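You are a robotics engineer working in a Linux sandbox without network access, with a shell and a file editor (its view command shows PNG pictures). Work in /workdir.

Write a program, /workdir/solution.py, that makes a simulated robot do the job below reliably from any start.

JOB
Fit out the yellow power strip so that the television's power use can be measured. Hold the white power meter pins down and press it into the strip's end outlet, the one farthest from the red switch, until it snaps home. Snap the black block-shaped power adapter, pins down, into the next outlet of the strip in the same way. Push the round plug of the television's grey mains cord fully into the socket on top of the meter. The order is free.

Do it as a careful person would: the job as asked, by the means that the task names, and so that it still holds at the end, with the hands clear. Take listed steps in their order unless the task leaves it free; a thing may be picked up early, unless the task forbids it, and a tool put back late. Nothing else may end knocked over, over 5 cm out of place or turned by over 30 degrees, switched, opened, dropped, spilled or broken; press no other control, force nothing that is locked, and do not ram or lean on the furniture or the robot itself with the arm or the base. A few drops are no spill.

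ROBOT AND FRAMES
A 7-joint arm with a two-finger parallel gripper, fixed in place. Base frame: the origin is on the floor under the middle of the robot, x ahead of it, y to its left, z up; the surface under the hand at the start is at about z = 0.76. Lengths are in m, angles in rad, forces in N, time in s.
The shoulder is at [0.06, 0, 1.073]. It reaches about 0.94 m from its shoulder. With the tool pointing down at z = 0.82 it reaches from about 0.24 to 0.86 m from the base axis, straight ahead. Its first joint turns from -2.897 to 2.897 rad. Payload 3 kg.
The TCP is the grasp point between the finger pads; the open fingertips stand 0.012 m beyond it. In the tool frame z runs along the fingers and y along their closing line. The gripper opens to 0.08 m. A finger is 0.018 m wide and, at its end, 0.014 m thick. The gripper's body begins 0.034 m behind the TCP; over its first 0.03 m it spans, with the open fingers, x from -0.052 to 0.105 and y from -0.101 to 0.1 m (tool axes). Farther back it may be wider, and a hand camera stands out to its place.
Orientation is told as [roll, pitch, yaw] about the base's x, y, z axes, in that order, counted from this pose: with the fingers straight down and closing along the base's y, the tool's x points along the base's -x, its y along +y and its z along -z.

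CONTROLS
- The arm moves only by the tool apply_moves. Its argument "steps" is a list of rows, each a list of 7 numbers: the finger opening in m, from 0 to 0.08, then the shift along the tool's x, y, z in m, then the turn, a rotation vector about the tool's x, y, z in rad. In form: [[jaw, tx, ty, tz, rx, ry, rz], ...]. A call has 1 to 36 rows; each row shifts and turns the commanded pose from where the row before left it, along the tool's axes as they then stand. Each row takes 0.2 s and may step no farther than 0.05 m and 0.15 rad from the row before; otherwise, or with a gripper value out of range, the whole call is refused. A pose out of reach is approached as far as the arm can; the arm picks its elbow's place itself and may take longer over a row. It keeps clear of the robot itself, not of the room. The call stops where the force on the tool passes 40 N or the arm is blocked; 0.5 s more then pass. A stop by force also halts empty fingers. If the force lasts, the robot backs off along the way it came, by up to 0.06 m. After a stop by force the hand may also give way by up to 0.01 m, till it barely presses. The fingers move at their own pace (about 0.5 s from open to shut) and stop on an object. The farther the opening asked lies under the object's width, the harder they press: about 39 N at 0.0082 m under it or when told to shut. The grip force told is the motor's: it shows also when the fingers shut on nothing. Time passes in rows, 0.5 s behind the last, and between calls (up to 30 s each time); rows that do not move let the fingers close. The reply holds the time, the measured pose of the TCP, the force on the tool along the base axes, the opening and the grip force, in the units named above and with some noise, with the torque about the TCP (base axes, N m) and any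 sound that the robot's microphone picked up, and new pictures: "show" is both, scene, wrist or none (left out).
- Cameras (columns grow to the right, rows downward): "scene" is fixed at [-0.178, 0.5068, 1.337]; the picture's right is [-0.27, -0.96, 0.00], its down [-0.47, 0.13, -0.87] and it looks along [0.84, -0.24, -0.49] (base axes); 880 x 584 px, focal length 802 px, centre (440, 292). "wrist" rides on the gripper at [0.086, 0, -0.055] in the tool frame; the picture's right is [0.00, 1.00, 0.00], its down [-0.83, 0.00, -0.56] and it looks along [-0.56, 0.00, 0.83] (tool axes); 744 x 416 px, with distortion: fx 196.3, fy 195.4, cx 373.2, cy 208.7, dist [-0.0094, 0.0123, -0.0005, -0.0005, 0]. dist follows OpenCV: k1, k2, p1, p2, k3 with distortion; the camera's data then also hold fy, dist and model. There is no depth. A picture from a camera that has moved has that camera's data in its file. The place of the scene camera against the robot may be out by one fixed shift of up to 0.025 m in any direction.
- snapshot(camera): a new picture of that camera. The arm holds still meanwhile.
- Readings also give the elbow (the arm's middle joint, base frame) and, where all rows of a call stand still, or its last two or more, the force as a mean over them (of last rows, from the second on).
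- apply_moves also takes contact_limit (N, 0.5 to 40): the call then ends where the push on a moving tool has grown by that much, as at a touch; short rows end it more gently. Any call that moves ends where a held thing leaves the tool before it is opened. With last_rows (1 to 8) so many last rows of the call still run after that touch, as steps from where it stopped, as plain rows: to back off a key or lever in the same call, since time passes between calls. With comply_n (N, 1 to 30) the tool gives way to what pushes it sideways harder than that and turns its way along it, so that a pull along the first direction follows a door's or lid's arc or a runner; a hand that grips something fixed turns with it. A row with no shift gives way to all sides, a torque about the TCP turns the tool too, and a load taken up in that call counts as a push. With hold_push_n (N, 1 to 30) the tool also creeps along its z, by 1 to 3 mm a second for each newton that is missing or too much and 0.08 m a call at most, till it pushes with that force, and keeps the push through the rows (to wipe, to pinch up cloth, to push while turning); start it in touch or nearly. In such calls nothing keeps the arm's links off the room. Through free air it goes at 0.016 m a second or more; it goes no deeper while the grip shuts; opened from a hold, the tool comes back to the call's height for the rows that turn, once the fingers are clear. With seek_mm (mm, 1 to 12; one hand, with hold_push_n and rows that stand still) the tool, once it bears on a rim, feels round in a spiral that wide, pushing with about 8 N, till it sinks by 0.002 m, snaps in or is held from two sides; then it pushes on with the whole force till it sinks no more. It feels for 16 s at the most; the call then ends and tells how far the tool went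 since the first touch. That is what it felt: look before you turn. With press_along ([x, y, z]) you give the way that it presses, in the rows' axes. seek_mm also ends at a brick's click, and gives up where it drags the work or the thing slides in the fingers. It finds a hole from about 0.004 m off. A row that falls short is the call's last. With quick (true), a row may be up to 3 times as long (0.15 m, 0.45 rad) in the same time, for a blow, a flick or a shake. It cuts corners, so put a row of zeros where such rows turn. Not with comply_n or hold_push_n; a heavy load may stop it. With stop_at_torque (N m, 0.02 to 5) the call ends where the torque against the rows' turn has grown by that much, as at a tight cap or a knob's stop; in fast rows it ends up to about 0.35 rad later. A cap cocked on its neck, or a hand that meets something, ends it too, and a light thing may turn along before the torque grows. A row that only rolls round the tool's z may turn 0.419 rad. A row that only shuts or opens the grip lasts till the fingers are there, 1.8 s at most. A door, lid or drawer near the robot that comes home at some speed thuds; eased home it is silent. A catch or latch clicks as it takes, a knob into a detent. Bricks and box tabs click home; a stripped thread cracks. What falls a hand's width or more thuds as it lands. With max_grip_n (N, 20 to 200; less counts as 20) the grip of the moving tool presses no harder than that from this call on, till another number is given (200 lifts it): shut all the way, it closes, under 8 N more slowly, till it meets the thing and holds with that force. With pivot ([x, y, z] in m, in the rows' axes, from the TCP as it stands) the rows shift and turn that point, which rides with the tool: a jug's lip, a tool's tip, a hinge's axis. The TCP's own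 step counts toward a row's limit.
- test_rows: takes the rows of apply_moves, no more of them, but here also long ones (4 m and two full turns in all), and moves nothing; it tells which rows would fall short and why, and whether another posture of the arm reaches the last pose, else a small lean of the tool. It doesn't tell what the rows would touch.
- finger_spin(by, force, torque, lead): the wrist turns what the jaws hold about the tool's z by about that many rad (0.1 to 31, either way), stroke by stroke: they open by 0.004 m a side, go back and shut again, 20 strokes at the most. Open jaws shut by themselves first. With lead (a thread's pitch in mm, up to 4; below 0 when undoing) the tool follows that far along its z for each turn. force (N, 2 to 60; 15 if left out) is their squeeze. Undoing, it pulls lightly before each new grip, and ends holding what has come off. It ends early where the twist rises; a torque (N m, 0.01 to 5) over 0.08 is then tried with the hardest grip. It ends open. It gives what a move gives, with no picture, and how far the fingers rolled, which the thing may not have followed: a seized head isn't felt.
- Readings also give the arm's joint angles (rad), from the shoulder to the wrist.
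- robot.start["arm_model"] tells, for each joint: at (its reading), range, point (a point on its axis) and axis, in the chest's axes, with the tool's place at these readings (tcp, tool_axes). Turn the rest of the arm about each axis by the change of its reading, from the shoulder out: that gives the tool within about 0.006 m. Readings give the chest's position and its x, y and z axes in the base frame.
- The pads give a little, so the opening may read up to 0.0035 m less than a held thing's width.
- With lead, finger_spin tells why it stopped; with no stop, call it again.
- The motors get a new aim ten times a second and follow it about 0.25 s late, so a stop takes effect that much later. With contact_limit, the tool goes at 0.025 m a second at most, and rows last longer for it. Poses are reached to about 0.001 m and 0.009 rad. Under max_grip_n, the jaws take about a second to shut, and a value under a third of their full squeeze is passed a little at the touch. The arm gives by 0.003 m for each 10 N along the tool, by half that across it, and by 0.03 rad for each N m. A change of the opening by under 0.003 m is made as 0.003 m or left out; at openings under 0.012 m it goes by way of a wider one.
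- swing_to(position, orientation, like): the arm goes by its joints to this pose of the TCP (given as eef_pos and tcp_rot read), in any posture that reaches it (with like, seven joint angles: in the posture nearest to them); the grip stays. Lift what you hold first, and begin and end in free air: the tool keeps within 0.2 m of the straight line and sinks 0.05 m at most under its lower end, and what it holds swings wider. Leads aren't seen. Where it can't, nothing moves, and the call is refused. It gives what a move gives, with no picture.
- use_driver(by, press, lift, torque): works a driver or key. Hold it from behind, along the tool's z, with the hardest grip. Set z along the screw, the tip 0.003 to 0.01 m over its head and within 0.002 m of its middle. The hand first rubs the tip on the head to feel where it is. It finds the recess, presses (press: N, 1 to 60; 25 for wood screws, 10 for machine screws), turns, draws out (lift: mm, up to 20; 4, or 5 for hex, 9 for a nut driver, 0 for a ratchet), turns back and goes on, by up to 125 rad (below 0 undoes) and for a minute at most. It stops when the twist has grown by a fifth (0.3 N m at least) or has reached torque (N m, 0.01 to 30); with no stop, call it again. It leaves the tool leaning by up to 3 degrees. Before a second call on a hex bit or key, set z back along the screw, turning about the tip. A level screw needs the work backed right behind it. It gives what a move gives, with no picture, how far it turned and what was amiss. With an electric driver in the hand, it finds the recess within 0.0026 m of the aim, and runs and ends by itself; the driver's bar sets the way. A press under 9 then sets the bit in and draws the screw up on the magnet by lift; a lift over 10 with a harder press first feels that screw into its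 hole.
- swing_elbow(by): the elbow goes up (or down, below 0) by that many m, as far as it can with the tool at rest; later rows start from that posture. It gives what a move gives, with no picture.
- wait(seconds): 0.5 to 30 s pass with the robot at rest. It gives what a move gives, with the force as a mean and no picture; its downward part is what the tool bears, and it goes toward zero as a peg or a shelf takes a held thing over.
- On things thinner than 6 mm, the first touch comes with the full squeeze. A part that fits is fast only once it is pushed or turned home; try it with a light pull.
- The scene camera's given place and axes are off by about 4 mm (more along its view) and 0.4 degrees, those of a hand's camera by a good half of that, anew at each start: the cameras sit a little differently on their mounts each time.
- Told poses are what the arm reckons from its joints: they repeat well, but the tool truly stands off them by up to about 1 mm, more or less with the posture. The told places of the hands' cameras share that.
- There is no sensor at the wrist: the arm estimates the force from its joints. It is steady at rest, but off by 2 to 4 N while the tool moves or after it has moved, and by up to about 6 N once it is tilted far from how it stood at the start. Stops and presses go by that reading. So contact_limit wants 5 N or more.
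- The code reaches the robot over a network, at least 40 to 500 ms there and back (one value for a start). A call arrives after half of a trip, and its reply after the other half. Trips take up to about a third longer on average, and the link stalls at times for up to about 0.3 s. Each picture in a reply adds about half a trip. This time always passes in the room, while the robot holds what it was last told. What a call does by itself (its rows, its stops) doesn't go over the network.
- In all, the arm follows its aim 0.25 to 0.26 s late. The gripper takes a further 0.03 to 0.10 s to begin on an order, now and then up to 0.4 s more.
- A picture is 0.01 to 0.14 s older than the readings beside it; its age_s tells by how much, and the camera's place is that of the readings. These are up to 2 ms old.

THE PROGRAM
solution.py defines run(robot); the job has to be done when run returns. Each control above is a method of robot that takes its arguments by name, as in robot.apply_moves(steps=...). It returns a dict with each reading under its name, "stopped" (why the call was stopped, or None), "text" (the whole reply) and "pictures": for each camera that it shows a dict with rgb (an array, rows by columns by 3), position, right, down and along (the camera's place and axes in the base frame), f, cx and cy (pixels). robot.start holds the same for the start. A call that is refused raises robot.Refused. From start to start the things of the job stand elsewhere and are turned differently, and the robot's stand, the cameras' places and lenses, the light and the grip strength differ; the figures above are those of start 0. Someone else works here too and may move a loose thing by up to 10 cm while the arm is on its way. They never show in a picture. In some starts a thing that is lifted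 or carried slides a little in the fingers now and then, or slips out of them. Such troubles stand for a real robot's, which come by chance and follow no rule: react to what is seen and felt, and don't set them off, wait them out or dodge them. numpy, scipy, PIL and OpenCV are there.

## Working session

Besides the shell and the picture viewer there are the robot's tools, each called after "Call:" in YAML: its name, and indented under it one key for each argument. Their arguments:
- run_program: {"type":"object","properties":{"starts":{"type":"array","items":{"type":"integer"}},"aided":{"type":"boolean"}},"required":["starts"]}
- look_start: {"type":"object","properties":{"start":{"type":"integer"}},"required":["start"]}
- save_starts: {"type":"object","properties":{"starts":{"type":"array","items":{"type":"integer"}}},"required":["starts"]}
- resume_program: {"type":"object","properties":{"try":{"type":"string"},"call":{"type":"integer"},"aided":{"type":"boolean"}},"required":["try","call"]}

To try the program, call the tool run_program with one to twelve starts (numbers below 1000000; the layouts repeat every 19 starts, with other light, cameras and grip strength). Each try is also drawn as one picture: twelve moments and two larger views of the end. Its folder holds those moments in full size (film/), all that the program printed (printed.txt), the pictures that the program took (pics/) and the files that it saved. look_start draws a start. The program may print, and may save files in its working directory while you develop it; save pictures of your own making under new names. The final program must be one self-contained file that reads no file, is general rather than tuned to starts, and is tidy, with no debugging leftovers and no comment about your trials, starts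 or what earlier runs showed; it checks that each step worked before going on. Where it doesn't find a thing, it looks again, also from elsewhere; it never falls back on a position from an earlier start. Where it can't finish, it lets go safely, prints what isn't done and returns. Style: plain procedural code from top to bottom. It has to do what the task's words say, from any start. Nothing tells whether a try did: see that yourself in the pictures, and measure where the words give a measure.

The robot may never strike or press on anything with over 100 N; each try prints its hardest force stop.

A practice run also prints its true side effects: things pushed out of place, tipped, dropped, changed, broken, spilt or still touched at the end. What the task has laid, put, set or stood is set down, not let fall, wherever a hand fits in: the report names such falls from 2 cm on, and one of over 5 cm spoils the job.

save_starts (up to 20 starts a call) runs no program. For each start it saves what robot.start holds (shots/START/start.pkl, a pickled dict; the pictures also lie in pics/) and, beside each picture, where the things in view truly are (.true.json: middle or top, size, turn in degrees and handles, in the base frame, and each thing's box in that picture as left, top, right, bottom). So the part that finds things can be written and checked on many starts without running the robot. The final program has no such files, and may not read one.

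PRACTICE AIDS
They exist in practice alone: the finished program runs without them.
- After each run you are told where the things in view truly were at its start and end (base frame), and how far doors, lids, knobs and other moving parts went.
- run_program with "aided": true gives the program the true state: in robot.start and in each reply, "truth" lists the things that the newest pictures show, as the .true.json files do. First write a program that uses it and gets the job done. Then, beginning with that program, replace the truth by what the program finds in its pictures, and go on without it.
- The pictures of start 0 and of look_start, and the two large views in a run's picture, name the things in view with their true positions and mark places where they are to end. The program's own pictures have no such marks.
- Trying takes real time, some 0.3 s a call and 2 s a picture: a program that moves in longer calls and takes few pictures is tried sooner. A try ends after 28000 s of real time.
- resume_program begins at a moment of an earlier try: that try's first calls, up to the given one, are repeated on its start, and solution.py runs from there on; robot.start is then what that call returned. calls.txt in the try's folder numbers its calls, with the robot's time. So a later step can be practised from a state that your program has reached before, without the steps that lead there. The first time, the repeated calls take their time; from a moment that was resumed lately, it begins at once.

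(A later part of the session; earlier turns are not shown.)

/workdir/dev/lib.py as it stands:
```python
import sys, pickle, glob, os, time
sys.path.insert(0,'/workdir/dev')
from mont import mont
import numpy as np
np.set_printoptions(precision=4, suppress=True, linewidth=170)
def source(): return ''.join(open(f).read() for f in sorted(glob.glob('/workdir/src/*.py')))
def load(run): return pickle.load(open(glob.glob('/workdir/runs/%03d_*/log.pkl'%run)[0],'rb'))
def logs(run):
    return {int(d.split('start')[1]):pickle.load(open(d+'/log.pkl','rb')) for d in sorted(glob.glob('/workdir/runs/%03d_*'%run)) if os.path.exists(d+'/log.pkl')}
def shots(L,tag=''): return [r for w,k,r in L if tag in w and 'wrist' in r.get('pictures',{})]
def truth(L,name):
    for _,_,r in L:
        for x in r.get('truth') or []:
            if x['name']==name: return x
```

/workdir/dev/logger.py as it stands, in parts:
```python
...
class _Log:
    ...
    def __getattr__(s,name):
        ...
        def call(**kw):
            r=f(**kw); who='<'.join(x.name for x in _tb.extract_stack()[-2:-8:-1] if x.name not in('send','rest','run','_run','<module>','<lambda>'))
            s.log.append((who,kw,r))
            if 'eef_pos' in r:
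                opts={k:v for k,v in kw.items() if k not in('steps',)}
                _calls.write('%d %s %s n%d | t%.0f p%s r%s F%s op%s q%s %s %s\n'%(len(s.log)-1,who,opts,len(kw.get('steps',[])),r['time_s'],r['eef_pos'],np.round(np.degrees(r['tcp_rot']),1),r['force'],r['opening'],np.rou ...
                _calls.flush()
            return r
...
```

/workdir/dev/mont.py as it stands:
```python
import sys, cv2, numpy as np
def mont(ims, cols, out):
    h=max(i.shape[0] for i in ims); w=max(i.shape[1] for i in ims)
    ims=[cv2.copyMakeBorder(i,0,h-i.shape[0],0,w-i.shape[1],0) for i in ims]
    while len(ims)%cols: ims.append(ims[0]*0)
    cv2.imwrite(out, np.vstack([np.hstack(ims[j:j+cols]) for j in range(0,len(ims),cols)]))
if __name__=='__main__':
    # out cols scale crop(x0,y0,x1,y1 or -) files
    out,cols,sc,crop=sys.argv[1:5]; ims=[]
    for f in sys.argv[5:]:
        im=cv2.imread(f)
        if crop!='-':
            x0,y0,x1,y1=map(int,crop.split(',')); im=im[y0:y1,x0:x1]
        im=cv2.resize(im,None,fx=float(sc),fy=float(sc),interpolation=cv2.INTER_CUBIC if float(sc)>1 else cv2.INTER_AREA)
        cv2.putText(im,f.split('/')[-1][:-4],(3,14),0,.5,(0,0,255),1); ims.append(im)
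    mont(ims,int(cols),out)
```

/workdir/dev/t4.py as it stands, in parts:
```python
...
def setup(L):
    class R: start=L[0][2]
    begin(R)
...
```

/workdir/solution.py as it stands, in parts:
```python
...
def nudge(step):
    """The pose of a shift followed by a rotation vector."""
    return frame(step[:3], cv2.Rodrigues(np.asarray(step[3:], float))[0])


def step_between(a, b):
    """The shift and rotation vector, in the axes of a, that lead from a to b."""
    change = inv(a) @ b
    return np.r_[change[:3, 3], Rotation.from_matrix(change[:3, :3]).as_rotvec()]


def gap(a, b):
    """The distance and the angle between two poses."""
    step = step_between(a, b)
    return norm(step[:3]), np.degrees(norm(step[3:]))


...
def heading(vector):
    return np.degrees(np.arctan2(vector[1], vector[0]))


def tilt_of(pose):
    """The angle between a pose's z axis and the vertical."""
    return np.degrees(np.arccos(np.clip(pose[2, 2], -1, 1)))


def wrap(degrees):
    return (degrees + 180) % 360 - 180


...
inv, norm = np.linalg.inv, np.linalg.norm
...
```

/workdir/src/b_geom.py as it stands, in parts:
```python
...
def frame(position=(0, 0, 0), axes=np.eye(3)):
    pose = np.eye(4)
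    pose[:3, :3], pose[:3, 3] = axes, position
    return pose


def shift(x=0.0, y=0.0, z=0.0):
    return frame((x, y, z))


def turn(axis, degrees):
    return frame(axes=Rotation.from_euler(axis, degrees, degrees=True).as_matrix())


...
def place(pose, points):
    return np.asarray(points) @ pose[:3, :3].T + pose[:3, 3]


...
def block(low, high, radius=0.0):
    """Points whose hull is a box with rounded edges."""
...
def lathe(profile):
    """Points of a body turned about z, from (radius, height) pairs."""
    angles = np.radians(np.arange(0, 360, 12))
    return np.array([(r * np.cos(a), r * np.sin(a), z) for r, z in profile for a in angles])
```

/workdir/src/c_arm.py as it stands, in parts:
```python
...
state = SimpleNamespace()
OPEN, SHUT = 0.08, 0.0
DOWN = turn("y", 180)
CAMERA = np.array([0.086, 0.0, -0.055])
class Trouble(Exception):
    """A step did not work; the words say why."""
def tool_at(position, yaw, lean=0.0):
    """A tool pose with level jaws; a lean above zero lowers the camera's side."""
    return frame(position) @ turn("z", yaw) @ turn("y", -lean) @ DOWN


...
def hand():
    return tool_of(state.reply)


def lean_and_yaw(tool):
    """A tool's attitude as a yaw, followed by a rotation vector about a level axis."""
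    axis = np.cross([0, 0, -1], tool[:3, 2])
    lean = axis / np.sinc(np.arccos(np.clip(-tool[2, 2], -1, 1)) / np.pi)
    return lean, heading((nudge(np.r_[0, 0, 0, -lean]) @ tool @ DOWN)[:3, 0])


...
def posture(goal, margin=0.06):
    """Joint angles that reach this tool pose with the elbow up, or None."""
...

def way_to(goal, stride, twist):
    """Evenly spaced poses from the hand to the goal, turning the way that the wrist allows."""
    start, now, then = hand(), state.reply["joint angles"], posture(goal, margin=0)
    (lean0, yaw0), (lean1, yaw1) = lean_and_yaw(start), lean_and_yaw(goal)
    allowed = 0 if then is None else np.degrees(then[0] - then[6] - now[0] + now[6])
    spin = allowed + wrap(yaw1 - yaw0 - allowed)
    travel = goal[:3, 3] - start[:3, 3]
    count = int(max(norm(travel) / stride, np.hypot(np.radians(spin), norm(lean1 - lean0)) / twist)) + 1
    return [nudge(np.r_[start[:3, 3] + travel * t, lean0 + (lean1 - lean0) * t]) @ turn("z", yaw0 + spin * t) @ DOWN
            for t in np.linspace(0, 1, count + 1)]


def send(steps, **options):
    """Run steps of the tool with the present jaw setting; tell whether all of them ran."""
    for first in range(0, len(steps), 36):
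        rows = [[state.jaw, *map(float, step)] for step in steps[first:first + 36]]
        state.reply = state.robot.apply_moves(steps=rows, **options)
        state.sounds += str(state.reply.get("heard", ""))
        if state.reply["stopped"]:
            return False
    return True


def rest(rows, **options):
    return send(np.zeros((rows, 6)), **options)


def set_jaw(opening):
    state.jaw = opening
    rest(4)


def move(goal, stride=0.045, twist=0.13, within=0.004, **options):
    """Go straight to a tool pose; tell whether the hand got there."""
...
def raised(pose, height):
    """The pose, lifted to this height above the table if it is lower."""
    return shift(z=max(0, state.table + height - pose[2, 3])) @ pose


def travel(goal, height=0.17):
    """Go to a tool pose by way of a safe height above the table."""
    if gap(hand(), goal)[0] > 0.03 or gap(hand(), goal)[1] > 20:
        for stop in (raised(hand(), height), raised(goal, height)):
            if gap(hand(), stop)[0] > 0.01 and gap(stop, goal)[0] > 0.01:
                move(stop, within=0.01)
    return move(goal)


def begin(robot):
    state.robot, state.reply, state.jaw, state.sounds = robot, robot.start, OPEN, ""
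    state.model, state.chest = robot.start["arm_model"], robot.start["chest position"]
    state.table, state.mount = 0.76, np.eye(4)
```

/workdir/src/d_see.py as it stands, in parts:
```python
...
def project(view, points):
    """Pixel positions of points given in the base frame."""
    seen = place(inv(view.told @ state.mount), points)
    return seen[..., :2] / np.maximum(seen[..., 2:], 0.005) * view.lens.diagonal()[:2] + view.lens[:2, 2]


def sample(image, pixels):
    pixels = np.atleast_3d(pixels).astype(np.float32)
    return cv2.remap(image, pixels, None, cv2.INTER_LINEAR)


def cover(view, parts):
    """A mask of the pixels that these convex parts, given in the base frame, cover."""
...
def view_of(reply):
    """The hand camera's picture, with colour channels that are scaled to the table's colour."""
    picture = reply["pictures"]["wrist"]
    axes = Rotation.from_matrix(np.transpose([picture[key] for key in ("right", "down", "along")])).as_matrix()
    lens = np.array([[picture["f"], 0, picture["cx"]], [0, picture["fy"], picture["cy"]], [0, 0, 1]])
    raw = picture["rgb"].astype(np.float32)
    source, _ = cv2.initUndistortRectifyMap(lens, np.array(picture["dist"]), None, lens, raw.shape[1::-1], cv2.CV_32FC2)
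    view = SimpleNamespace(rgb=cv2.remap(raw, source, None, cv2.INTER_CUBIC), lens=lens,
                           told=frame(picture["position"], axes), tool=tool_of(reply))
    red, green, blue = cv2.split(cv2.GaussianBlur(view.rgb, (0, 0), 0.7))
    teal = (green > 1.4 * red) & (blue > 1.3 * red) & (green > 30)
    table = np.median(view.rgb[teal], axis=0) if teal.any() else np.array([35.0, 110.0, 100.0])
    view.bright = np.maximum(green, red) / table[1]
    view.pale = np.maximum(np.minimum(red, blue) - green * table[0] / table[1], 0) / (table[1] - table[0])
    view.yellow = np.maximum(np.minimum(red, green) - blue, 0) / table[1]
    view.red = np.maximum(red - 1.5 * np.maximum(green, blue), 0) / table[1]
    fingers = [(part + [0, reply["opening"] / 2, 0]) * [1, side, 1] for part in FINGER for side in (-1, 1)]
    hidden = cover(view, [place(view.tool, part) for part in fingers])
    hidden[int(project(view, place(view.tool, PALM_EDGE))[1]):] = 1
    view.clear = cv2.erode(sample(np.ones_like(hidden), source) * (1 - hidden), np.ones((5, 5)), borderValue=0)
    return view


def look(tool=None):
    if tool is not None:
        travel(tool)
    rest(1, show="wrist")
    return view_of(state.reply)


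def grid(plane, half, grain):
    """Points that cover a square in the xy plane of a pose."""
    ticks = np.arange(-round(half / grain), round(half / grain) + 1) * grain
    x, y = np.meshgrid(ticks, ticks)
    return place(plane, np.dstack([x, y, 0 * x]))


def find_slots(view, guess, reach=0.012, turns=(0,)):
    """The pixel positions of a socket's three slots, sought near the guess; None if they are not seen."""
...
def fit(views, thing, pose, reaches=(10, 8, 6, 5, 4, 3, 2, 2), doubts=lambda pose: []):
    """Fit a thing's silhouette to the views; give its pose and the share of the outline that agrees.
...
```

View /workdir/v/a.png

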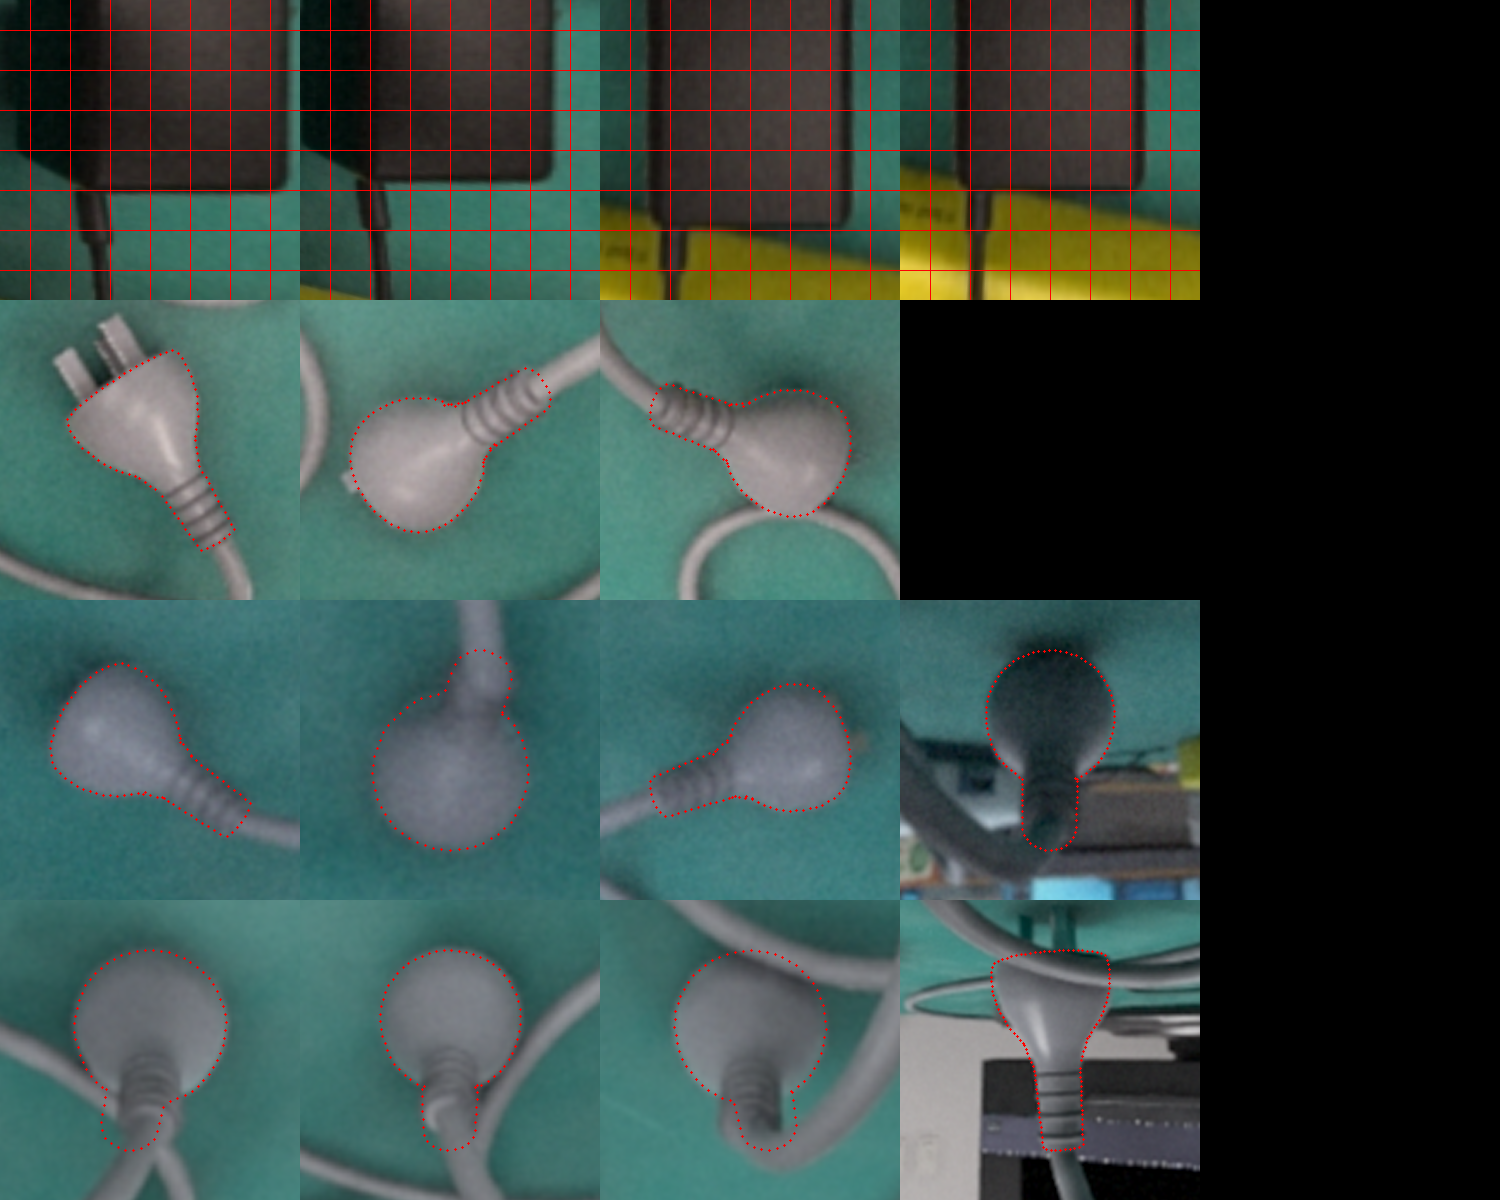

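```bash
cd /workdir; cat > src/b_things.py <<'E'
# ---------------------------------------------------------------- shapes

PINS = np.array([(-0.007, 0.006, 0), (0.007, 0.006, 0), (0, -0.008, 0)])
PIN_LENGTH = 0.016
BLADES = [block(pin - (0.0009, 0.0032, PIN_LENGTH), pin + (0.0009, 0.0032, 0)) for pin in PINS]
PLATE_HEIGHT = 0.035
END_OUTLET, NEXT_OUTLET = np.eye(4), shift(x=-0.1282)
METER_SOCKET = shift(0.0018, -0.0012, 0.044)
CORD_STUB = block((-0.0205, 0.032, 0.037), (-0.0165, 0.041, 0.041))

# parts: convex pieces of the shape; channel and sign: the colour step at its edge;
# mark, girth, anchor: the patch by which it is spotted, the patch's radius and where that lies;
# rests: the attitudes in which it may lie, each tried at every yaw_step.
STRIP = SimpleNamespace(
    name="power strip", channel="yellow", sign=1,
    parts=[block((-0.325, -0.031, -0.035), (0.035, 0.031, -0.001), 0.006)], feet=[],
    mark=lambda view: view.red > 0.15, girth=(0.006, 0.02), anchor=(-0.301, 0, 0),
    rests=[np.eye(4)], yaw_step=10)
ADAPTER = SimpleNamespace(
    name="adapter", channel="bright", sign=-1,
    parts=[block((-0.0233, -0.0335, 0.0007), (0.0233, 0.0295, 0.0453), 0.0035)], feet=BLADES,
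    mark=lambda view: (view.bright < 0.45) | (view.bright < 0.75) & (view.pale > 0.35 * view.bright),
    girth=(0.016, 0.042), anchor=(0, -0.002, 0.023),
    rests=[np.eye(4)], yaw_step=30)
METER = SimpleNamespace(
    name="power meter", channel="pale", sign=1,
    parts=[block((-0.0968, -0.03, 0.004), (0.0287, 0.03, 0.0428), 0.0042)], feet=BLADES,
    mark=lambda view: view.pale > 0.6, girth=(0.017, 0.045), anchor=(-0.034, 0, 0.023),
    rests=[turn("y", -14)], yaw_step=30)
PLUG = SimpleNamespace(
    name="television plug", channel="pale", sign=1,
    parts=[lathe([(0.0178, 0), (0.0183, 0.003), (0.0179, 0.008), (0.0165, 0.013), (0.0137, 0.018), (0.0095, 0.023)]),
           lathe([(0.0095, 0.023), (0.0067, 0.03)]), lathe([(0.0067, 0.03), (0.0056, 0.05)])], feet=BLADES,
    mark=lambda view: view.pale > 0.28, girth=(0.012, 0.026), anchor=(0, 0, 0.01),
    rests=[turn("y", 10), turn("y", 45), turn("y", 80)], yaw_step=45)

# The hand, in the tool's frame; the finger is drawn with its pad at y = 0.
FINGER = [block((-0.009, 0, -0.01), (0.009, 0.014, 0.012)),
          np.vstack([block((-0.009, 0.008, 0), (0.009, 0.015, 0.001)),
                     block((-0.012, 0.008, -0.036), (0.012, 0.03, -0.035))])]
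PALM_EDGE = (0.02, 0, -0.036)


E
cat > src/e_find.py <<'E'
# ---------------------------------------------------------------- finding

def lowest(thing, pose):
    """The height of the thing's lowest point above the table."""
    return place(pose, np.vstack(thing.parts + thing.feet))[:, 2].min() - state.table


def best_fit(views, thing, spot, slack):
    """Fit the thing at a spot, starting from every way in which it may lie; give its pose and share."""
    def doubts(pose):
        return [lowest(thing, pose) / slack]

    guesses = []
    for attitude in thing.rests:
        for yaw in range(0, 360, thing.yaw_step):
            pose = frame(spot) @ turn("z", yaw) @ attitude @ inv(frame(thing.anchor))
            guesses.append(fit(views, thing, shift(z=-lowest(thing, pose)) @ pose, (12, 8, 5), doubts))
    guesses.sort(key=lambda guess: -guess[1])
    return max((fit(views, thing, pose, (6, 4, 3, 2, 2), doubts) for pose, _ in guesses[:4]),
               key=lambda guess: guess[1])


def sightings(view, thing):
    """Poses that the thing may have in an overview, the likeliest first."""
    grain = 0.002
    points = grid(shift(*view.told[:2, 3], state.table + 0.03), 0.55, grain)
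    patches = sample(thing.mark(view) * view.clear, project(view, points))
    patches = cv2.morphologyEx(patches, cv2.MORPH_CLOSE, np.ones((3, 3)))
    girth = cv2.GaussianBlur(cv2.distanceTransform(patches, cv2.DIST_L2, 5), (0, 0), 1) * grain
    peaks = (girth == cv2.dilate(girth, np.ones((21, 21)))) & (girth > thing.girth[0]) & (girth < thing.girth[1])
    found = []
    for row, column in np.argwhere(peaks):
        spot, ring = points[row, column], int(2.2 * girth[row, column] / grain)
        around = patches[max(row - ring, 0):row + ring + 1, max(column - ring, 0):column + ring + 1]
        if 0.25 < norm(spot[:2]) < 0.92 and around.mean() < 0.65:
            found.append(best_fit([view], thing, spot, 0.001))
    return [pose for pose, share in sorted(found, key=lambda entry: -entry[1]) if share > 0.45]


E
cat > dev/t7.py <<'E'
from t4 import *
A=logs(13)
for s,L in A.items():
    setup(L)
    for r in shots(L,'survey'):
        v=view_of(r); out=''
        for th,n,c in ((STRIP,'right board outlet',0),(ADAPTER,'power adapter',0),(METER,'power meter',0),(PLUG,'television plug',0)):
            t0=time.time(); F=sightings(v,th); t=truth(L,n)
            out+=' | %s %.1fs '%(th.name[-5:],time.time()-t0)+' '.join('%d(%.2f)'%(1e3*norm((place(p,th.anchor) if th is not STRIP else p[:3,3])[:2]-t['centre'][:2]),fit([v],th,p,(2,))[1]) for p in F)
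        print(s,out)
E
cd dev; time python3 t7.py
```

```text
0  | strip 0.2s 4(0.99) | apter 0.2s 2(1.00) | meter 0.1s 1(1.00) |  plug 0.8s 10(0.98) 212(0.81) 518(0.48)
0  | strip 0.1s 4(1.00) | apter 0.1s 2(1.00) | meter 0.1s 1(1.00) |  plug 1.2s 10(0.93) 209(0.81) 175(0.62) 746(0.54) 93(0.47) 533(0.43)
1  | strip 0.1s 4(0.98) | apter 0.3s 0(0.97) 342(0.74) | meter 0.2s 219(0.66) 431(0.66) |  plug 0.6s 7(0.97) 638(0.54) 144(0.53) 182(0.50)
1  | strip 0.1s 3(0.97) | apter 0.2s 0(0.98) | meter 0.1s 1(1.00) |  plug 0.6s 3(0.93) 143(0.75) 796(0.51)
10  | strip 0.0s  | apter 0.1s 3(0.94) 294(0.67) 492(0.66) | meter 0.2s 215(0.64) 426(0.51) 423(0.47) |  plug 0.9s 3(0.96) 857(0.65) 316(0.64) 385(0.62) 148(0.58) 704(0.46)
10  | strip 0.2s 2(1.00) | apter 0.2s 1(0.97) 633(0.76) 239(0.54) | meter 0.2s 2(0.97) 2(0.97) 251(0.74) |  plug 0.5s 2(0.94) 471(0.65) 302(0.53) 493(0.51)
17  | strip 0.2s 2(1.00) | apter 0.1s 2(0.87) 258(0.61) | meter 0.2s 199(0.56) |  plug 0.4s 354(0.48)
17  | strip 0.4s 2(1.00) | apter 0.1s 0(0.89) 235(0.58) 270(0.49) | meter 0.2s 2(1.00) 289(0.63) |  plug 1.0s 705(0.52) 229(0.52) 768(0.53) 654(0.46)
3  | strip 0.2s 2(0.97) | apter 0.1s 4(1.00) | meter 0.1s 5(1.00) |  plug 0.6s 5(0.72) 88(0.54) 701(0.51)
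3  | strip 0.1s 2(0.97) | apter 0.1s 4(1.00) | meter 0.1s 5(1.00) |  plug 0.8s 7(0.78) 85(0.58) 928(0.54) 856(0.52) 693(0.45)
5  | strip 0.1s 2(0.92) | apter 0.2s 6(0.91) 399(0.59) | meter 0.1s 4(1.00) |  plug 0.9s 3(0.87) 147(0.68) 657(0.61) 525(0.46)
5  | strip 0.1s 4(1.00) | apter 0.1s 4(1.00) 230(0.50) | meter 0.1s 12(0.64) 482(0.45) |  plug 0.6s 2(0.68) 140(0.65) 792(0.51) 866(0.46)
real	0m15.441s
user	0m14.503s
sys	0m0.495s
```

```bash
cd /workdir; python3 - <<'E'
s=open('src/c_arm.py').read()
a=s.index("def way_to("); b=s.index("def send(")
s=s[:a]+'''def way_to(goal, stride, twist):
    """Evenly spaced poses from the hand to the goal, turning the way that the wrist allows."""
    start, now, then = hand(), state.reply["joint angles"], posture(goal, margin=0)
    (lean0, yaw0), (lean1, yaw1) = lean_and_yaw(start), lean_and_yaw(goal)
    spin = wrap(yaw1 - yaw0)
    if then is not None and abs(spin) > 20:
        roll = np.degrees(then[6] - now[6] + then[4] * np.cos(then[5]) - now[4] * np.cos(now[5]))
        allowed = heading(goal[:3, 3]) - heading(start[:3, 3]) - roll
        spin = allowed + wrap(spin - allowed)
    line = goal[:3, 3] - start[:3, 3]
    count = int(max(norm(line) / stride, np.hypot(np.radians(spin), norm(lean1 - lean0)) / twist)) + 1
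    return [nudge(np.r_[start[:3, 3] + line * t, lean0 + (lean1 - lean0) * t]) @ turn("z", yaw0 + spin * t) @ DOWN
            for t in np.linspace(0, 1, count + 1)]


'''+s[b:]
a=s.index("def travel("); b=s.index("def begin(")
s=s[:a]+'''def travel(goal):
    """Take the empty hand to a tool pose, well above the things on the table."""
    over = raised(goal, state.headroom)
    joints = posture(over, margin=0.02)
    if joints is None:
        raise Trouble("a place is out of reach")
    if hand()[2, 3] < state.table + state.headroom - 0.01:
        move(raised(hand(), state.headroom), within=0.01)
    orientation = Rotation.from_matrix((over @ DOWN)[:3, :3]).as_euler("xyz")
    state.reply = state.robot.swing_to(position=over[:3, 3].tolist(), orientation=orientation.tolist(),
                                       like=joints.tolist())
    if gap(hand(), goal)[0] > 0.004 and not move(goal, contact_limit=None):
        raise Trouble("the hand was stopped on its way")


'''.replace(", contact_limit=None","")+s[b:]
s=s.replace("state.table, state.mount = 0.76, np.eye(4)","state.table, state.headroom, state.mount = 0.76, 0.17, np.eye(4)\n    state.places, state.views, state.load = {}, [], None")
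open('src/c_arm.py','w').write(s)
s=open('src/d_see.py').read()
s=s.replace("""    view.yellow = ""","""    view.table = (view.pale < 0.3 * view.bright) & (blue > 0.6 * green) & (view.bright > 0.4)
    view.yellow = """)
open('src/d_see.py','w').write(s)
s=open('src/b_things.py').read()
s=s.replace("PALM_EDGE =","""BODY = [((-0.02, -0.1, -0.05), (0.02, 0.1, -0.034)), ((-0.032, -0.1, -0.09), (0.032, 0.1, -0.05)),
        ((0.07, -0.025, -0.085), (0.12, 0.025, -0.04)), ((-0.052, -0.03, -0.09), (-0.03, 0.03, -0.04))]
PALM_EDGE =""")
open('src/b_things.py','w').write(s)
E
cat >> src/e_find.py <<'E'
def viewpoint(spot, yaw, lean=0.0, height=0.11):
    """A tool pose over a spot, turned against the arm's own direction and drawn in until it is in reach."""
    for back in np.arange(0, 0.3, 0.02):
        position = spot - back * np.r_[spot[:2] / norm(spot[:2]), 0] + [0, 0, height]
        tool = tool_at(position, heading(spot) + yaw, lean)
        if posture(tool) is not None and posture(raised(tool, state.headroom)) is not None:
            return tool
    raise Trouble("there is no place to look from")


def calibrate(strip):
    """Find the strip, the table's height and how the camera sits, from the outlets' slots."""
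    seen = []
    for along, yaw, lean in ((-0.06, 100, 0), (-0.02, 10, 20), (-0.06, -80, 0), (-0.12, 170, -20), (-0.12, 30, -15)):
        view = look(viewpoint(place(strip, (along, 0, 0)), yaw, lean, 0.10))
        for outlet in (END_OUTLET, NEXT_OUTLET):
            pixels = find_slots(view, strip @ outlet, 0.016)
            if pixels is not None:
                seen.append((view, place(outlet, PINS), pixels))
        if not seen:
            return None

    def placed(values):
        return strip @ nudge([*values[6:9], 0, 0, values[9]])

    def misses(values):
        state.mount = nudge(values[:6])
        return np.concatenate([(project(view, place(placed(values), slots)) - pixels).ravel()
                               for view, slots, pixels in seen] + [values[:6] / 0.02])

    values = least_squares(misses, np.zeros(10), x_scale=0.01, loss="soft_l1", f_scale=0.3).x
    if misses(values).std() > 0.45 or len({id(view) for view, _, _ in seen}) < 4:
        state.mount = np.eye(4)
        return None
    state.table, state.calibrated = placed(values)[2, 3] - PLATE_HEIGHT, True
    return placed(values)


def measure_socket(views, guess, reach=0.012, turns=(0, -8, 8)):
    """A socket's pose from its slots, at the height and tilt of the guess; None if it is not seen."""
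    seen = [(view, find_slots(view, guess, reach, turns)) for view in views]
    seen = [(view, pixels) for view, pixels in seen if pixels is not None]
    if not seen:
        return None

    def placed(values):
        return guess @ nudge([values[0], values[1], 0, 0, 0, values[2]])

    answer = least_squares(lambda values: np.concatenate(
        [(project(view, place(placed(values), PINS)) - pixels).ravel() for view, pixels in seen]),
        np.zeros(3), x_scale=0.01)
    return placed(answer.x) if answer.fun.std() < 1.5 else None


def like_poses(thing, pose):
    """The poses in which a box-shaped thing has nearly the same silhouette."""
    quarter = 90 if thing is ADAPTER else 180
    middle = frame(thing.anchor)
    return [pose @ middle @ turn("z", end) @ turn("y", side) @ inv(middle)
            for end in (0, 180) for side in range(0, 360, quarter)]


def stub_darkness(views, pose):
    """How much darker than its surroundings the place of the adapter's cord stub is."""
    darkness = []
    for view in views:
        free = view.clear & (1 - cv2.dilate(cover(view, [place(pose, ADAPTER.parts[0])]), np.ones((3, 3))))
        stub = cover(view, [place(pose, CORD_STUB)])
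        around = cv2.dilate(stub, np.ones((11, 11))) & (1 - cv2.dilate(stub, np.ones((5, 5)))) & free
        if (stub & free).sum() > 8 and around.any():
            darkness.append(1 - view.bright[stub & free > 0].mean() / np.median(view.bright[around > 0]))
    return np.mean(darkness) if darkness else 0.0


def inspect(thing, pose):
    """Look at a sighting from close by; give the thing's exact pose, or None if it is something else."""
    if thing is STRIP:
        if not state.calibrated:
            return calibrate(frame(pose[:3, 3]) @ turn("z", heading(pose[:3, 0])))
        pose = shift(*pose[:2, 3], state.table + PLATE_HEIGHT) @ turn("z", heading(pose[:3, 0]))
        views = [look(viewpoint(place(pose, (-0.06, 0, 0)), 20, height=0.13))]
        for outlet in (END_OUTLET, NEXT_OUTLET):
            socket = measure_socket(views, pose @ outlet, 0.016)
            if socket is not None:
                return socket @ inv(outlet)
        return None
    spot = place(pose, thing.anchor)
    views = [look(viewpoint(spot, yaw, height=0.125)) for yaw in (160, 40, -80)]
    state.views += views
    pose, share = best_fit(views, thing, spot, 0.005)
    print("inspect", thing.name, round(share, 2))
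    if share < 0.7:
        return None
    if thing is ADAPTER:
        pose = max(like_poses(thing, pose), key=lambda pose: stub_darkness(views, pose))
        return fit(views, thing, pose, (4, 3, 2))[0] if stub_darkness(views, pose) > 0.2 else None
    if thing is METER:
        return next((pose for pose in like_poses(thing, pose)
                     if measure_socket(views, pose @ METER_SOCKET, 0.004, (0,)) is not None), None)
    return pose


def find(thing):
    """Seek a thing from one overview after another and note where it is."""
    near = state.places.get(thing.name, state.places.get(STRIP.name, hand()))[:3, 3]
    for swing, radius in ((0, 0.52), (-20, 0.45), (20, 0.6), (-40, 0.6), (45, 0.45), (0, 0.62), (-70, 0.5), (75, 0.5)):
        azimuth = heading(near) + swing
        overview = look(tool_at(place(turn("z", azimuth), (radius, 0, state.table + 0.32)), azimuth + 180, -25))
        for guess in sightings(overview, thing)[:2]:
            state.views = [overview]
            pose = inspect(thing, guess)
            if pose is not None:
                state.places[thing.name] = pose
                return pose
    raise Trouble(f"the {thing.name} was not found")


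E
cat > src/f_grasp.py <<'E'
# ---------------------------------------------------------------- grasping

def hand_points(opening):
    """Points that fill the fingers and the lower parts of the hand, in the tool's frame."""
    finger = np.array([(x, opening / 2 + y + max(0, -0.4 * z), z) for x in (-0.01, 0, 0.01)
                       for y in (0, 0.007, 0.014) for z in np.linspace(-0.03, 0.012, 7)])
    body = [np.stack(np.meshgrid(*[np.linspace(a, b, int((b - a) / 0.01) + 1) for a, b in zip(low, high)]), -1)
            for low, high in BODY]
    return np.vstack([finger, finger * [1, -1, 1]] + [points.reshape(-1, 3) for points in body])


def crowding(tool, opening, thing):
    """How many of the hand's points may meet something when it is lowered to this pose.

    A point counts as free where some view shows the bare table behind it.
    """
    points = place(tool, hand_points(opening))
    if points[:, 2].min() < state.table + 0.006:
        return np.inf
    points = np.vstack([points, points[:126] + [0, 0, 0.02], points[:126] + [0, 0, 0.04]])
    points = points[points[:, 2] < state.table + 0.11]
    for other in (STRIP, ADAPTER, METER):
        if other is not thing and other.name in state.places:
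            local = place(inv(state.places[other.name]), points)
            if ((local > other.parts[0].min(axis=0) - 0.004) & (local < other.parts[0].max(axis=0) + 0.004)).all(1).any():
                return np.inf
    free = np.zeros(len(points), bool)
    for view in state.views if len(points) else []:
        pixels = project(view, points)[None]
        free |= sample(view.table * view.clear, pixels)[0] > 0
        free |= (sample(view.yellow, pixels)[0] > 0.4) & (points[:, 2] > state.table + 0.045)
    return np.sum(~free)


def can_reach(tool, rise=0.06):
    return posture(tool) is not None and posture(shift(z=rise) @ tool) is not None


def grips(thing):
    """Ways to hold a thing: the tool's pose in its frame, the jaws' opening and width, and a cost."""
    if thing is ADAPTER:
        return [(tool_at((0, -0.002, 0.027), yaw), opening, width, cost) for yaw, opening, width, cost in
                ((90, 0.07, 0.048, 0), (-90, 0.07, 0.048, 30), (0, OPEN, 0.064, 60), (180, OPEN, 0.064, 60))]
    if thing is METER:
        return [(tool_at((-0.004, 0, 0.026), yaw), OPEN, 0.06, cost) for yaw, cost in ((180, 0), (0, 60))]
    return [(tool_at((0, 0, 0.042), yaw, lean), 0.04, 0.012, 1.5 * abs(lean - state.best_lean))
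            for yaw in range(0, 360, 10) for lean in (0, 10, 20, 30, 40)]


def choose_grip(thing, pose, socket):
    """The best way to hold the thing that the arm can reach, both here and at the socket."""
    options = []
    for grip, opening, width, cost in grips(thing):
        tool = pose @ grip
        lean = tilt_of(tool @ DOWN)
        if lean < 50:
            cost += crowding(tool, opening, thing) + lean ** 2 / 40 + 150 * abs(tool[2, 1])
            options.append((cost, grip, opening, width))
    for cost, grip, opening, width in sorted(options, key=lambda option: option[0]):
        if np.isfinite(cost) and can_reach(pose @ grip) and (thing is PLUG or can_reach(socket @ grip)):
            print("grip cost", round(cost), "tool", np.round(lean_and_yaw(pose @ grip)[1]), round(tilt_of(pose @ grip @ DOWN)), "theta", round(tilt_of(grip @ DOWN)))
            return grip, opening, width
    raise Trouble(f"there is no way to take hold of the {thing.name}")


def check_unmoved(thing, pose):
    seen, share = fit([look()], thing, pose, (8, 6, 4, 3, 2), lambda other: step_between(pose, other)[2:] / [0.001, 0.03, 0.03, 0.05])
    print("unmoved", round(share, 2), np.round(step_between(pose, seen) * 1000))
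    if share < 0.4 or norm(place(seen, thing.anchor) - place(pose, thing.anchor)) > 0.006:
        raise Trouble(f"the {thing.name} is no longer where it was")


def take(thing, pose, socket):
    """Grasp a thing where it lies."""
    grip, opening, width = choose_grip(thing, pose, socket)
    state.jaw = opening
    travel(shift(z=0.07) @ pose @ grip)
    check_unmoved(thing, pose)
    if not move(pose @ grip, within=0.0012, contact_limit=12):
        raise Trouble(f"the hand met something on its way to the {thing.name}")
    check_unmoved(thing, pose)
    set_jaw(SHUT)
    state.load = SimpleNamespace(thing=thing, held=inv(pose @ grip), width=width, opening=opening, taken=pose)
    check_held()


def check_held():
    if abs(state.reply["opening"] - state.load.width + 0.0015) > 0.0045:
        raise Trouble(f"the {state.load.thing.name} is not between the fingers")


def carry(pose, **options):
    """Move the hand so that the thing in it gets to this pose."""
    arrived = move(pose @ inv(state.load.held), **{"stride": 0.03, "twist": 0.1, **options})
    check_held()
    if not arrived:
        raise Trouble(f"the {state.load.thing.name} could not be carried on")


def measure_held(view):
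    """Find how the thing sits in the fingers, which may have changed."""
    load, before = state.load, state.load.held
    grip_point = inv(before)[:3, 3]
    across = inv(before)[:3, 1]

    def doubts(pose):
        held = inv(view.tool) @ pose
        roll = 0.05 if load.thing is PLUG else 0.01
        return [place(held, grip_point)[1] / 0.0004, *((held[:3, :3] @ across)[[0, 2]] / roll)]

    pose, share = fit([view], load.thing, view.tool @ before, (12, 8, 6, 4, 3, 2, 2), doubts)
    if share < 0.8:
        starts = [shift(x, 0, z) @ turn("y", angle) @ before for x in (-0.006, 0.006) for z in (-0.003, 0.008)
                  for angle in (-30, -12, 12, 30)]
        pose, share = max([(pose, share + 0.05)] + [fit([view], load.thing, view.tool @ start, doubts=doubts)
                                                    for start in starts], key=lambda entry: entry[1])
    load.held = inv(view.tool) @ pose
    print("held", round(share, 2), np.round(step_between(inv(before), inv(load.held)) * [1e3, 1e3, 1e3, 57.3, 57.3, 57.3], 1))
    if share < 0.45:
        raise Trouble(f"the {load.thing.name} cannot be made out in the fingers")


def let_go():
    """Open the fingers and lift the hand clear."""
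    state.load, opening = None, state.load.opening if state.load else state.jaw
    set_jaw(opening)
    move(shift(z=0.08) @ hand(), within=0.01)


E
cat > src/g_insert.py <<'E'
# ---------------------------------------------------------------- plugging in

def height_over(socket):
    """How far the held thing's face stands over the socket's plate."""
    return (inv(socket) @ hand() @ state.load.held)[2, 3]


def downward():
    """The direction of the held thing's pins, in the tool's axes."""
    return -state.load.held[:3, 2]


def lower(distance, limit):
    """Go along the pins until the push has grown by the limit."""
    count = int(distance / 0.002) + 1
    send([np.r_[downward() * distance / count, 0, 0, 0]] * count, contact_limit=limit)


def ease_off():
    """Take the push off the held thing without drawing it out."""
    for _ in range(4):
        rest(1)
        push = -np.dot(state.reply["force"], hand()[:3, :3] @ downward())
        if push < 7:
            return
        send([np.r_[-downward() * push * 0.0003, 0, 0, 0]])


def press_home(socket):
    """Push on a thing whose pins are in the slots; tell whether it snapped."""
    state.sounds = ""
    for limit in (26, 32, 38):
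        lower(height_over(socket) + 0.016, limit)
        rest(2)
        print("press", limit, state.sounds, round(height_over(socket) * 1000, 1), state.reply["force"])
        ease_off()
        check_held()
        if "snap" in state.sounds:
            return True
    return False


def feel_in(socket):
    """Lower the held thing onto the socket and feel for the slots; tell whether the pins went in."""
    carry(socket @ shift(z=PIN_LENGTH + 0.004), within=0.0006, stride=0.01)
    print("aim", np.round(step_between(socket, hand() @ state.load.held) * [1e3, 1e3, 1e3, 57.3, 57.3, 57.3], 1))
    lower(0.011, 6)
    print("touch", round(height_over(socket) * 1000, 1), state.reply["stopped"])
    if height_over(socket) > PIN_LENGTH - 0.004:
        rest(3, hold_push_n=12, seek_mm=4, press_along=downward().tolist())
        print("seek", np.round(step_between(socket, hand() @ state.load.held) * [1e3, 1e3, 1e3, 57.3, 57.3, 57.3], 1), state.reply["stopped"])
    check_held()
    return height_over(socket) < PIN_LENGTH - 0.004


def insert(socket):
    """Carry the held thing to the socket and press it home."""
    load = state.load
    over = socket @ shift(z=PIN_LENGTH + 0.02)
    lying = hand() @ load.held
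    carry(shift(z=max(0.02, over[2, 3] - lying[2, 3])) @ lying)
    measure_held(look())
    for _ in range(3):
        tool = over @ inv(load.held)
        back = (tool[:3, :3] @ CAMERA) * [1, 1, 0]
        carry(frame(-0.055 * back / norm(back)) @ over)
        view = look()
        measure_held(view)
        seen = measure_socket([view], socket)
        if seen is None:
            raise Trouble("the socket is no longer where it was")
        print("socket", np.round(step_between(socket, seen) * [1e3, 1e3, 1e3, 57.3, 57.3, 57.3], 1))
        socket = seen
        over = socket @ shift(z=PIN_LENGTH + 0.02)
        carry(over)
        if feel_in(socket):
            press_home(socket)
            return socket
        ease_off()
        carry(over)
    raise Trouble(f"the pins of the {load.thing.name} do not find the slots")


E
cat > dev/d2.py <<'E'
def run(robot):
    begin(robot); state.calibrated=False
    strip=find(STRIP)
    for thing,o in ((ADAPTER,NEXT_OUTLET),(METER,END_OUTLET)):
        pose=find(thing)
        take(thing,pose,strip@o)
        s=insert(strip@o)
        let_go()
        p=inspect(thing,s); print('END',np.round(step_between(s,p)*[1e3,1e3,1e3,57.3,57.3,57.3],1)); state.places[thing.name]=p
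E
cat src/*.py dev/d2.py dev/logger.py > solution.py
```

```text
(no output)
```

Call:
run_program:
  starts: [2]
  aided: true

```text
start 2: the program crashed; ended at 70 s after 40 calls; force stops 0; side effects: adapter tipped; picture: runs/014_start2/film.png
truly, at the start (base frame, m): second board outlet middle [0.564, 0.57, 0.794], turned -33.0 degrees; right board outlet middle [0.671, 0.5, 0.794], turned -33.0 degrees; television plug middle [0.629, 0.297, 0.793], turned -51.0 degrees; meter outlet middle [0.498, 0.336, 0.82], turned -52.0 degrees; meter reset key middle [0.487, 0.381, 0.81], slid to -0.0 (shut 0.0, open 0.001); meter mode key middle [0.473, 0.4, 0.804], slid to -0.0 (shut 0.0, open 0.001); power meter middle [0.48, 0.359, 0.782], turned -52.0 degrees; power adapter middle [0.45, 0.506, 0.791], turned -45.0 degrees; power board switch middle [0.418, 0.664, 0.796], turned to 12.0 degrees (shut -12.0, open 12.0); power board middle [0.549, 0.579, 0.777], turned -33.0 degrees
truly, at the end (base frame, m): second board outlet middle [0.564, 0.57, 0.794], turned -33.0 degrees; right board outlet middle [0.671, 0.5, 0.794], turned -33.0 degrees; television plug middle [0.629, 0.297, 0.793], turned -51.0 degrees; meter outlet middle [0.498, 0.336, 0.82], turned -52.0 degrees; power adapter middle [0.47, 0.472, 0.784], turned -48.0 degrees; meter mode key middle [0.473, 0.4, 0.804], slid to -0.0 (shut 0.0, open 0.001); meter reset key middle [0.487, 0.381, 0.81], slid to -0.0 (shut 0.0, open 0.001); power board middle [0.549, 0.579, 0.777], turned -33.0 degrees; power meter middle [0.48, 0.359, 0.782], turned -52.0 degrees; power board switch middle [0.418, 0.664, 0.796], turned to 12.0 degrees (shut -12.0, open 12.0); coiled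 av lead middle [0.515, 0.808, 0.806], turned -53.0 degrees; short white lead middle [0.487, 0.888, 0.806]; gamepad plug middle [0.826, 0.521, 0.791], turned -91.0 degrees; disc player middle [0.516, 0.891, 0.779], turned -52.0 degrees; phono plug middle [0.312, 0.867, 0.765], turned 127.0 degrees; gamepad cord middle [0.843, 0.595, 0.767]
truly, parts that move: meter reset key slides from 0 (shut) to 1 (open) mm: -0 at the start, -0 to -0 on the way, -0 at the end; meter mode key slides from 0 (shut) to 1 (open) mm: -0 at the start, -0 to -0 on the way, -0 at the end; power board switch turns from -12 (shut) to 12 (open) degrees: 12 at the start, 12 to 12 on the way, 12 at the end; console power switch slides from 0 (shut) to 12 (open) mm: 12 at the start, 12 to 12 on the way, 12 at the end; console reset button slides from 0 (shut) to 3 (open) mm: -0 at the start, -0 to -0 on the way, -0 at the end; universal remote mute key slides from 0 (shut) to 1 (open) mm: -0 at the start, -0 to -0 on the way, -0 at the end; universal remote louder key slides from 0 (shut) to 1 (open) mm: -0 at the start, -0 to -0 on the way, -0 at the end
inspect adapter 0.84
grip cost 17 tool 45.0 1 theta 0
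unmoved 0.97 [  0.  -0.   0. -17.  -8.   2.]
unmoved 0.97 [ 0.  0.  0.  9. -5.  4.]
Traceback (most recent call last):
  File "solution.py", line 827, in run
    try: _run(L)
         ~~~~^^^
  File "solution.py", line 798, in run
    s=insert(strip@o)
  File "solution.py", line 769, in insert
    carry(shift(z=max(0.02, over[2, 3] - lying[2, 3])) @ lying)
    ~~~~~^^^^^^^^^^^^^^^^^^^^^^^^^^^^^^^^^^^^^^^^^^^^^^^^^^^^^^
  File "solution.py", line 674, in carry
    check_held()
    ~~~~~~~~~~^^
  File "solution.py", line 668, in check_held
    raise Trouble(f"the {state.load.thing.name} is not between the fingers")
<run_path>.Trouble: the adapter is not between the fingers
```

```bash
cd /workdir; tail -9 runs/014_start2/moves.txt | cut -c1-330; ls runs/014_start2/film; python3 dev/mont.py v/a.png 3 0.55 - $(ls runs/014_start2/film/* | tail -3)
```

```text
32 move<travel<look<inspect<find {} n1 | t58 p[0.4502, 0.5061, 0.9245] r[  0.    0.1 -31.7] F[-0.5, -0.9, 0.2] op0.0799 q[ 0.93  0.44 -0.02  1.86  0.01  0.85  1.46]  
33 look<inspect<find {'show': 'wrist'} n1 | t58 p[0.4502, 0.5061, 0.9246] r[  0.    0.1 -31.7] F[-0.4, -0.9, 0.1] op0.0799 q[ 0.93  0.44 -0.02  1.86  0.01  0.85  1.46]  
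34 travel<take<_run_code {'position': [0.45023394019946056, 0.506951294187076, 0.9301055268100908], 'orientation': [0.007007820430406264, -0.007615659759726334, 0.7838430327710721], 'like': [0.9133239666608147, 0.4279269951975302, 5.442096786357785e-05, 1.859259361132891, 0.00785569648169468, 0.8456849897251135, 0.12440202429922
35 move<travel<take {} n2 | t62 p[0.4501, 0.5061, 0.8724] r[ 0.5 -0.4 45. ] F[0.9, 0.9, 1.0] op0.07 q[ 0.88  0.52  0.04  1.88 -0.02  0.73  0.14]  
36 look<check_unmoved<take {'show': 'wrist'} n1 | t63 p[0.4502, 0.506, 0.8722] r[ 0.5 -0.5 44.9] F[1.1, 0.3, 1.2] op0.07 q[ 0.88  0.52  0.04  1.88 -0.02  0.73  0.14]  
37 move<take {'contact_limit': 12} n2 | t66 p[0.4508, 0.5071, 0.8027] r[ 0.  -0.5 44.9] F[-0.3, 0.3, -0.3] op0.07 q[ 0.88  0.66  0.03  1.86 -0.04  0.62  0.15]  
38 look<check_unmoved<take {'show': 'wrist'} n1 | t67 p[0.4505, 0.5073, 0.8028] r[ 0.  -0.5 45. ] F[0.4, 0.2, -0.7] op0.07 q[ 0.88  0.66  0.03  1.86 -0.04  0.62  0.15]  
39 set_jaw<take {} n4 | t69 p[0.4507, 0.507, 0.8028] r[ 0.  -0.5 45. ] F[-0.7, -0.6, -0.6] op0.0479 q[ 0.88  0.66  0.03  1.86 -0.04  0.62  0.15]  
40 move<carry<insert {} n28 | t70 p[0.4513, 0.507, 0.9246] r[ 0.  -0.1 44.9] F[-0.9, -2.1, 0.2] op0.0 q[ 0.87  0.44  0.05  1.85 -0.03  0.85  0.15] stopped in row 5: the held thing left the tool; the commanded pose is now the measured one 
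00_0s.png
01_6s.png
02_11s.png
03_16s.png
04_22s.png
05_30s.png
06_43s.png
07_52s.png
08_57s.png
09_62s.png
10_69s.png
11_70s.png
```

View /workdir/v/a.png

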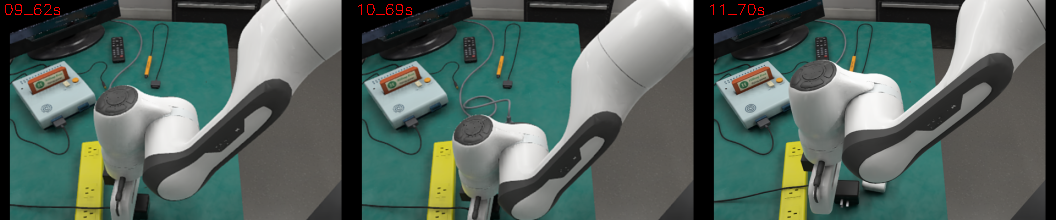

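```bash
cd /workdir; sed -i 's/held=inv(pose @ grip)/held=inv(grip)/' src/f_grasp.py; sed -i "s/if k not in('steps',)/if k not in('steps','position','orientation','like','press_along')/" dev/logger.py; cat src/*.py dev/d2.py dev/logger.py > solution.py
```

```text
(no output)
```

Call:
run_program:
  starts: [2]
  aided: true

```text
start 2: the program crashed; ended at 70 s after 40 calls; force stops 0; side effects: none; picture: runs/015_start2/film.png
truly, at the start (base frame, m): second board outlet middle [0.564, 0.57, 0.794], turned -33.0 degrees; right board outlet middle [0.671, 0.5, 0.794], turned -33.0 degrees; television plug middle [0.629, 0.297, 0.793], turned -51.0 degrees; meter outlet middle [0.498, 0.336, 0.82], turned -52.0 degrees; meter reset key middle [0.487, 0.381, 0.81], slid to -0.0 (shut 0.0, open 0.001); meter mode key middle [0.473, 0.4, 0.804], slid to -0.0 (shut 0.0, open 0.001); power meter middle [0.48, 0.359, 0.782], turned -52.0 degrees; power adapter middle [0.45, 0.506, 0.791], turned -45.0 degrees; power board switch middle [0.418, 0.664, 0.796], turned to 12.0 degrees (shut -12.0, open 12.0); power board middle [0.549, 0.579, 0.777], turned -33.0 degrees
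truly, at the end (base frame, m): second board outlet middle [0.564, 0.57, 0.794], turned -33.0 degrees; right board outlet middle [0.671, 0.5, 0.794], turned -33.0 degrees; television plug middle [0.629, 0.297, 0.793], turned -51.0 degrees; meter outlet middle [0.498, 0.336, 0.82], turned -52.0 degrees; power adapter middle [0.45, 0.504, 0.791], turned -47.0 degrees; meter mode key middle [0.473, 0.4, 0.804], slid to -0.0 (shut 0.0, open 0.001); meter reset key middle [0.487, 0.381, 0.81], slid to -0.0 (shut 0.0, open 0.001); power board middle [0.549, 0.579, 0.777], turned -33.0 degrees; power meter middle [0.48, 0.359, 0.782], turned -52.0 degrees; power board switch middle [0.418, 0.664, 0.796], turned to 12.0 degrees (shut -12.0, open 12.0); coiled av lead middle [0.515, 0.808, 0.806], turned -53.0 degrees; short white lead middle [0.487, 0.888, 0.806]; gamepad plug middle [0.826, 0.521, 0.791], turned -91.0 degrees; phono plug middle [0.312, 0.867, 0.765], turned 127.0 degrees; disc player middle [0.516, 0.891, 0.779], turned -52.0 degrees; gamepad cord middle [0.843, 0.595, 0.767]
truly, parts that move: meter reset key slides from 0 (shut) to 1 (open) mm: -0 at the start, -0 to -0 on the way, -0 at the end; meter mode key slides from 0 (shut) to 1 (open) mm: -0 at the start, -0 to -0 on the way, -0 at the end; power board switch turns from -12 (shut) to 12 (open) degrees: 12 at the start, 12 to 12 on the way, 12 at the end; console power switch slides from 0 (shut) to 12 (open) mm: 12 at the start, 12 to 12 on the way, 12 at the end; console reset button slides from 0 (shut) to 3 (open) mm: -0 at the start, -0 to -0 on the way, -0 at the end; universal remote mute key slides from 0 (shut) to 1 (open) mm: -0 at the start, -0 to -0 on the way, -0 at the end; universal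 remote louder key slides from 0 (shut) to 1 (open) mm: -0 at the start, -0 to -0 on the way, -0 at the end
inspect adapter 0.85
grip cost 17 tool 45.0 1 theta 0
unmoved 0.98 [  0.  -0.   0. -17.  -6.   1.]
unmoved 0.99 [ 0.  0.  1.  5. -5.  4.]
Traceback (most recent call last):
  File "solution.py", line 827, in run
    try: _run(L)
         ~~~~^^^
  File "solution.py", line 798, in run
    s=insert(strip@o)
  File "solution.py", line 769, in insert
    carry(shift(z=max(0.02, over[2, 3] - lying[2, 3])) @ lying)
    ~~~~~^^^^^^^^^^^^^^^^^^^^^^^^^^^^^^^^^^^^^^^^^^^^^^^^^^^^^^
  File "solution.py", line 674, in carry
    check_held()
    ~~~~~~~~~~^^
  File "solution.py", line 668, in check_held
    raise Trouble(f"the {state.load.thing.name} is not between the fingers")
<run_path>.Trouble: the adapter is not between the fingers
```

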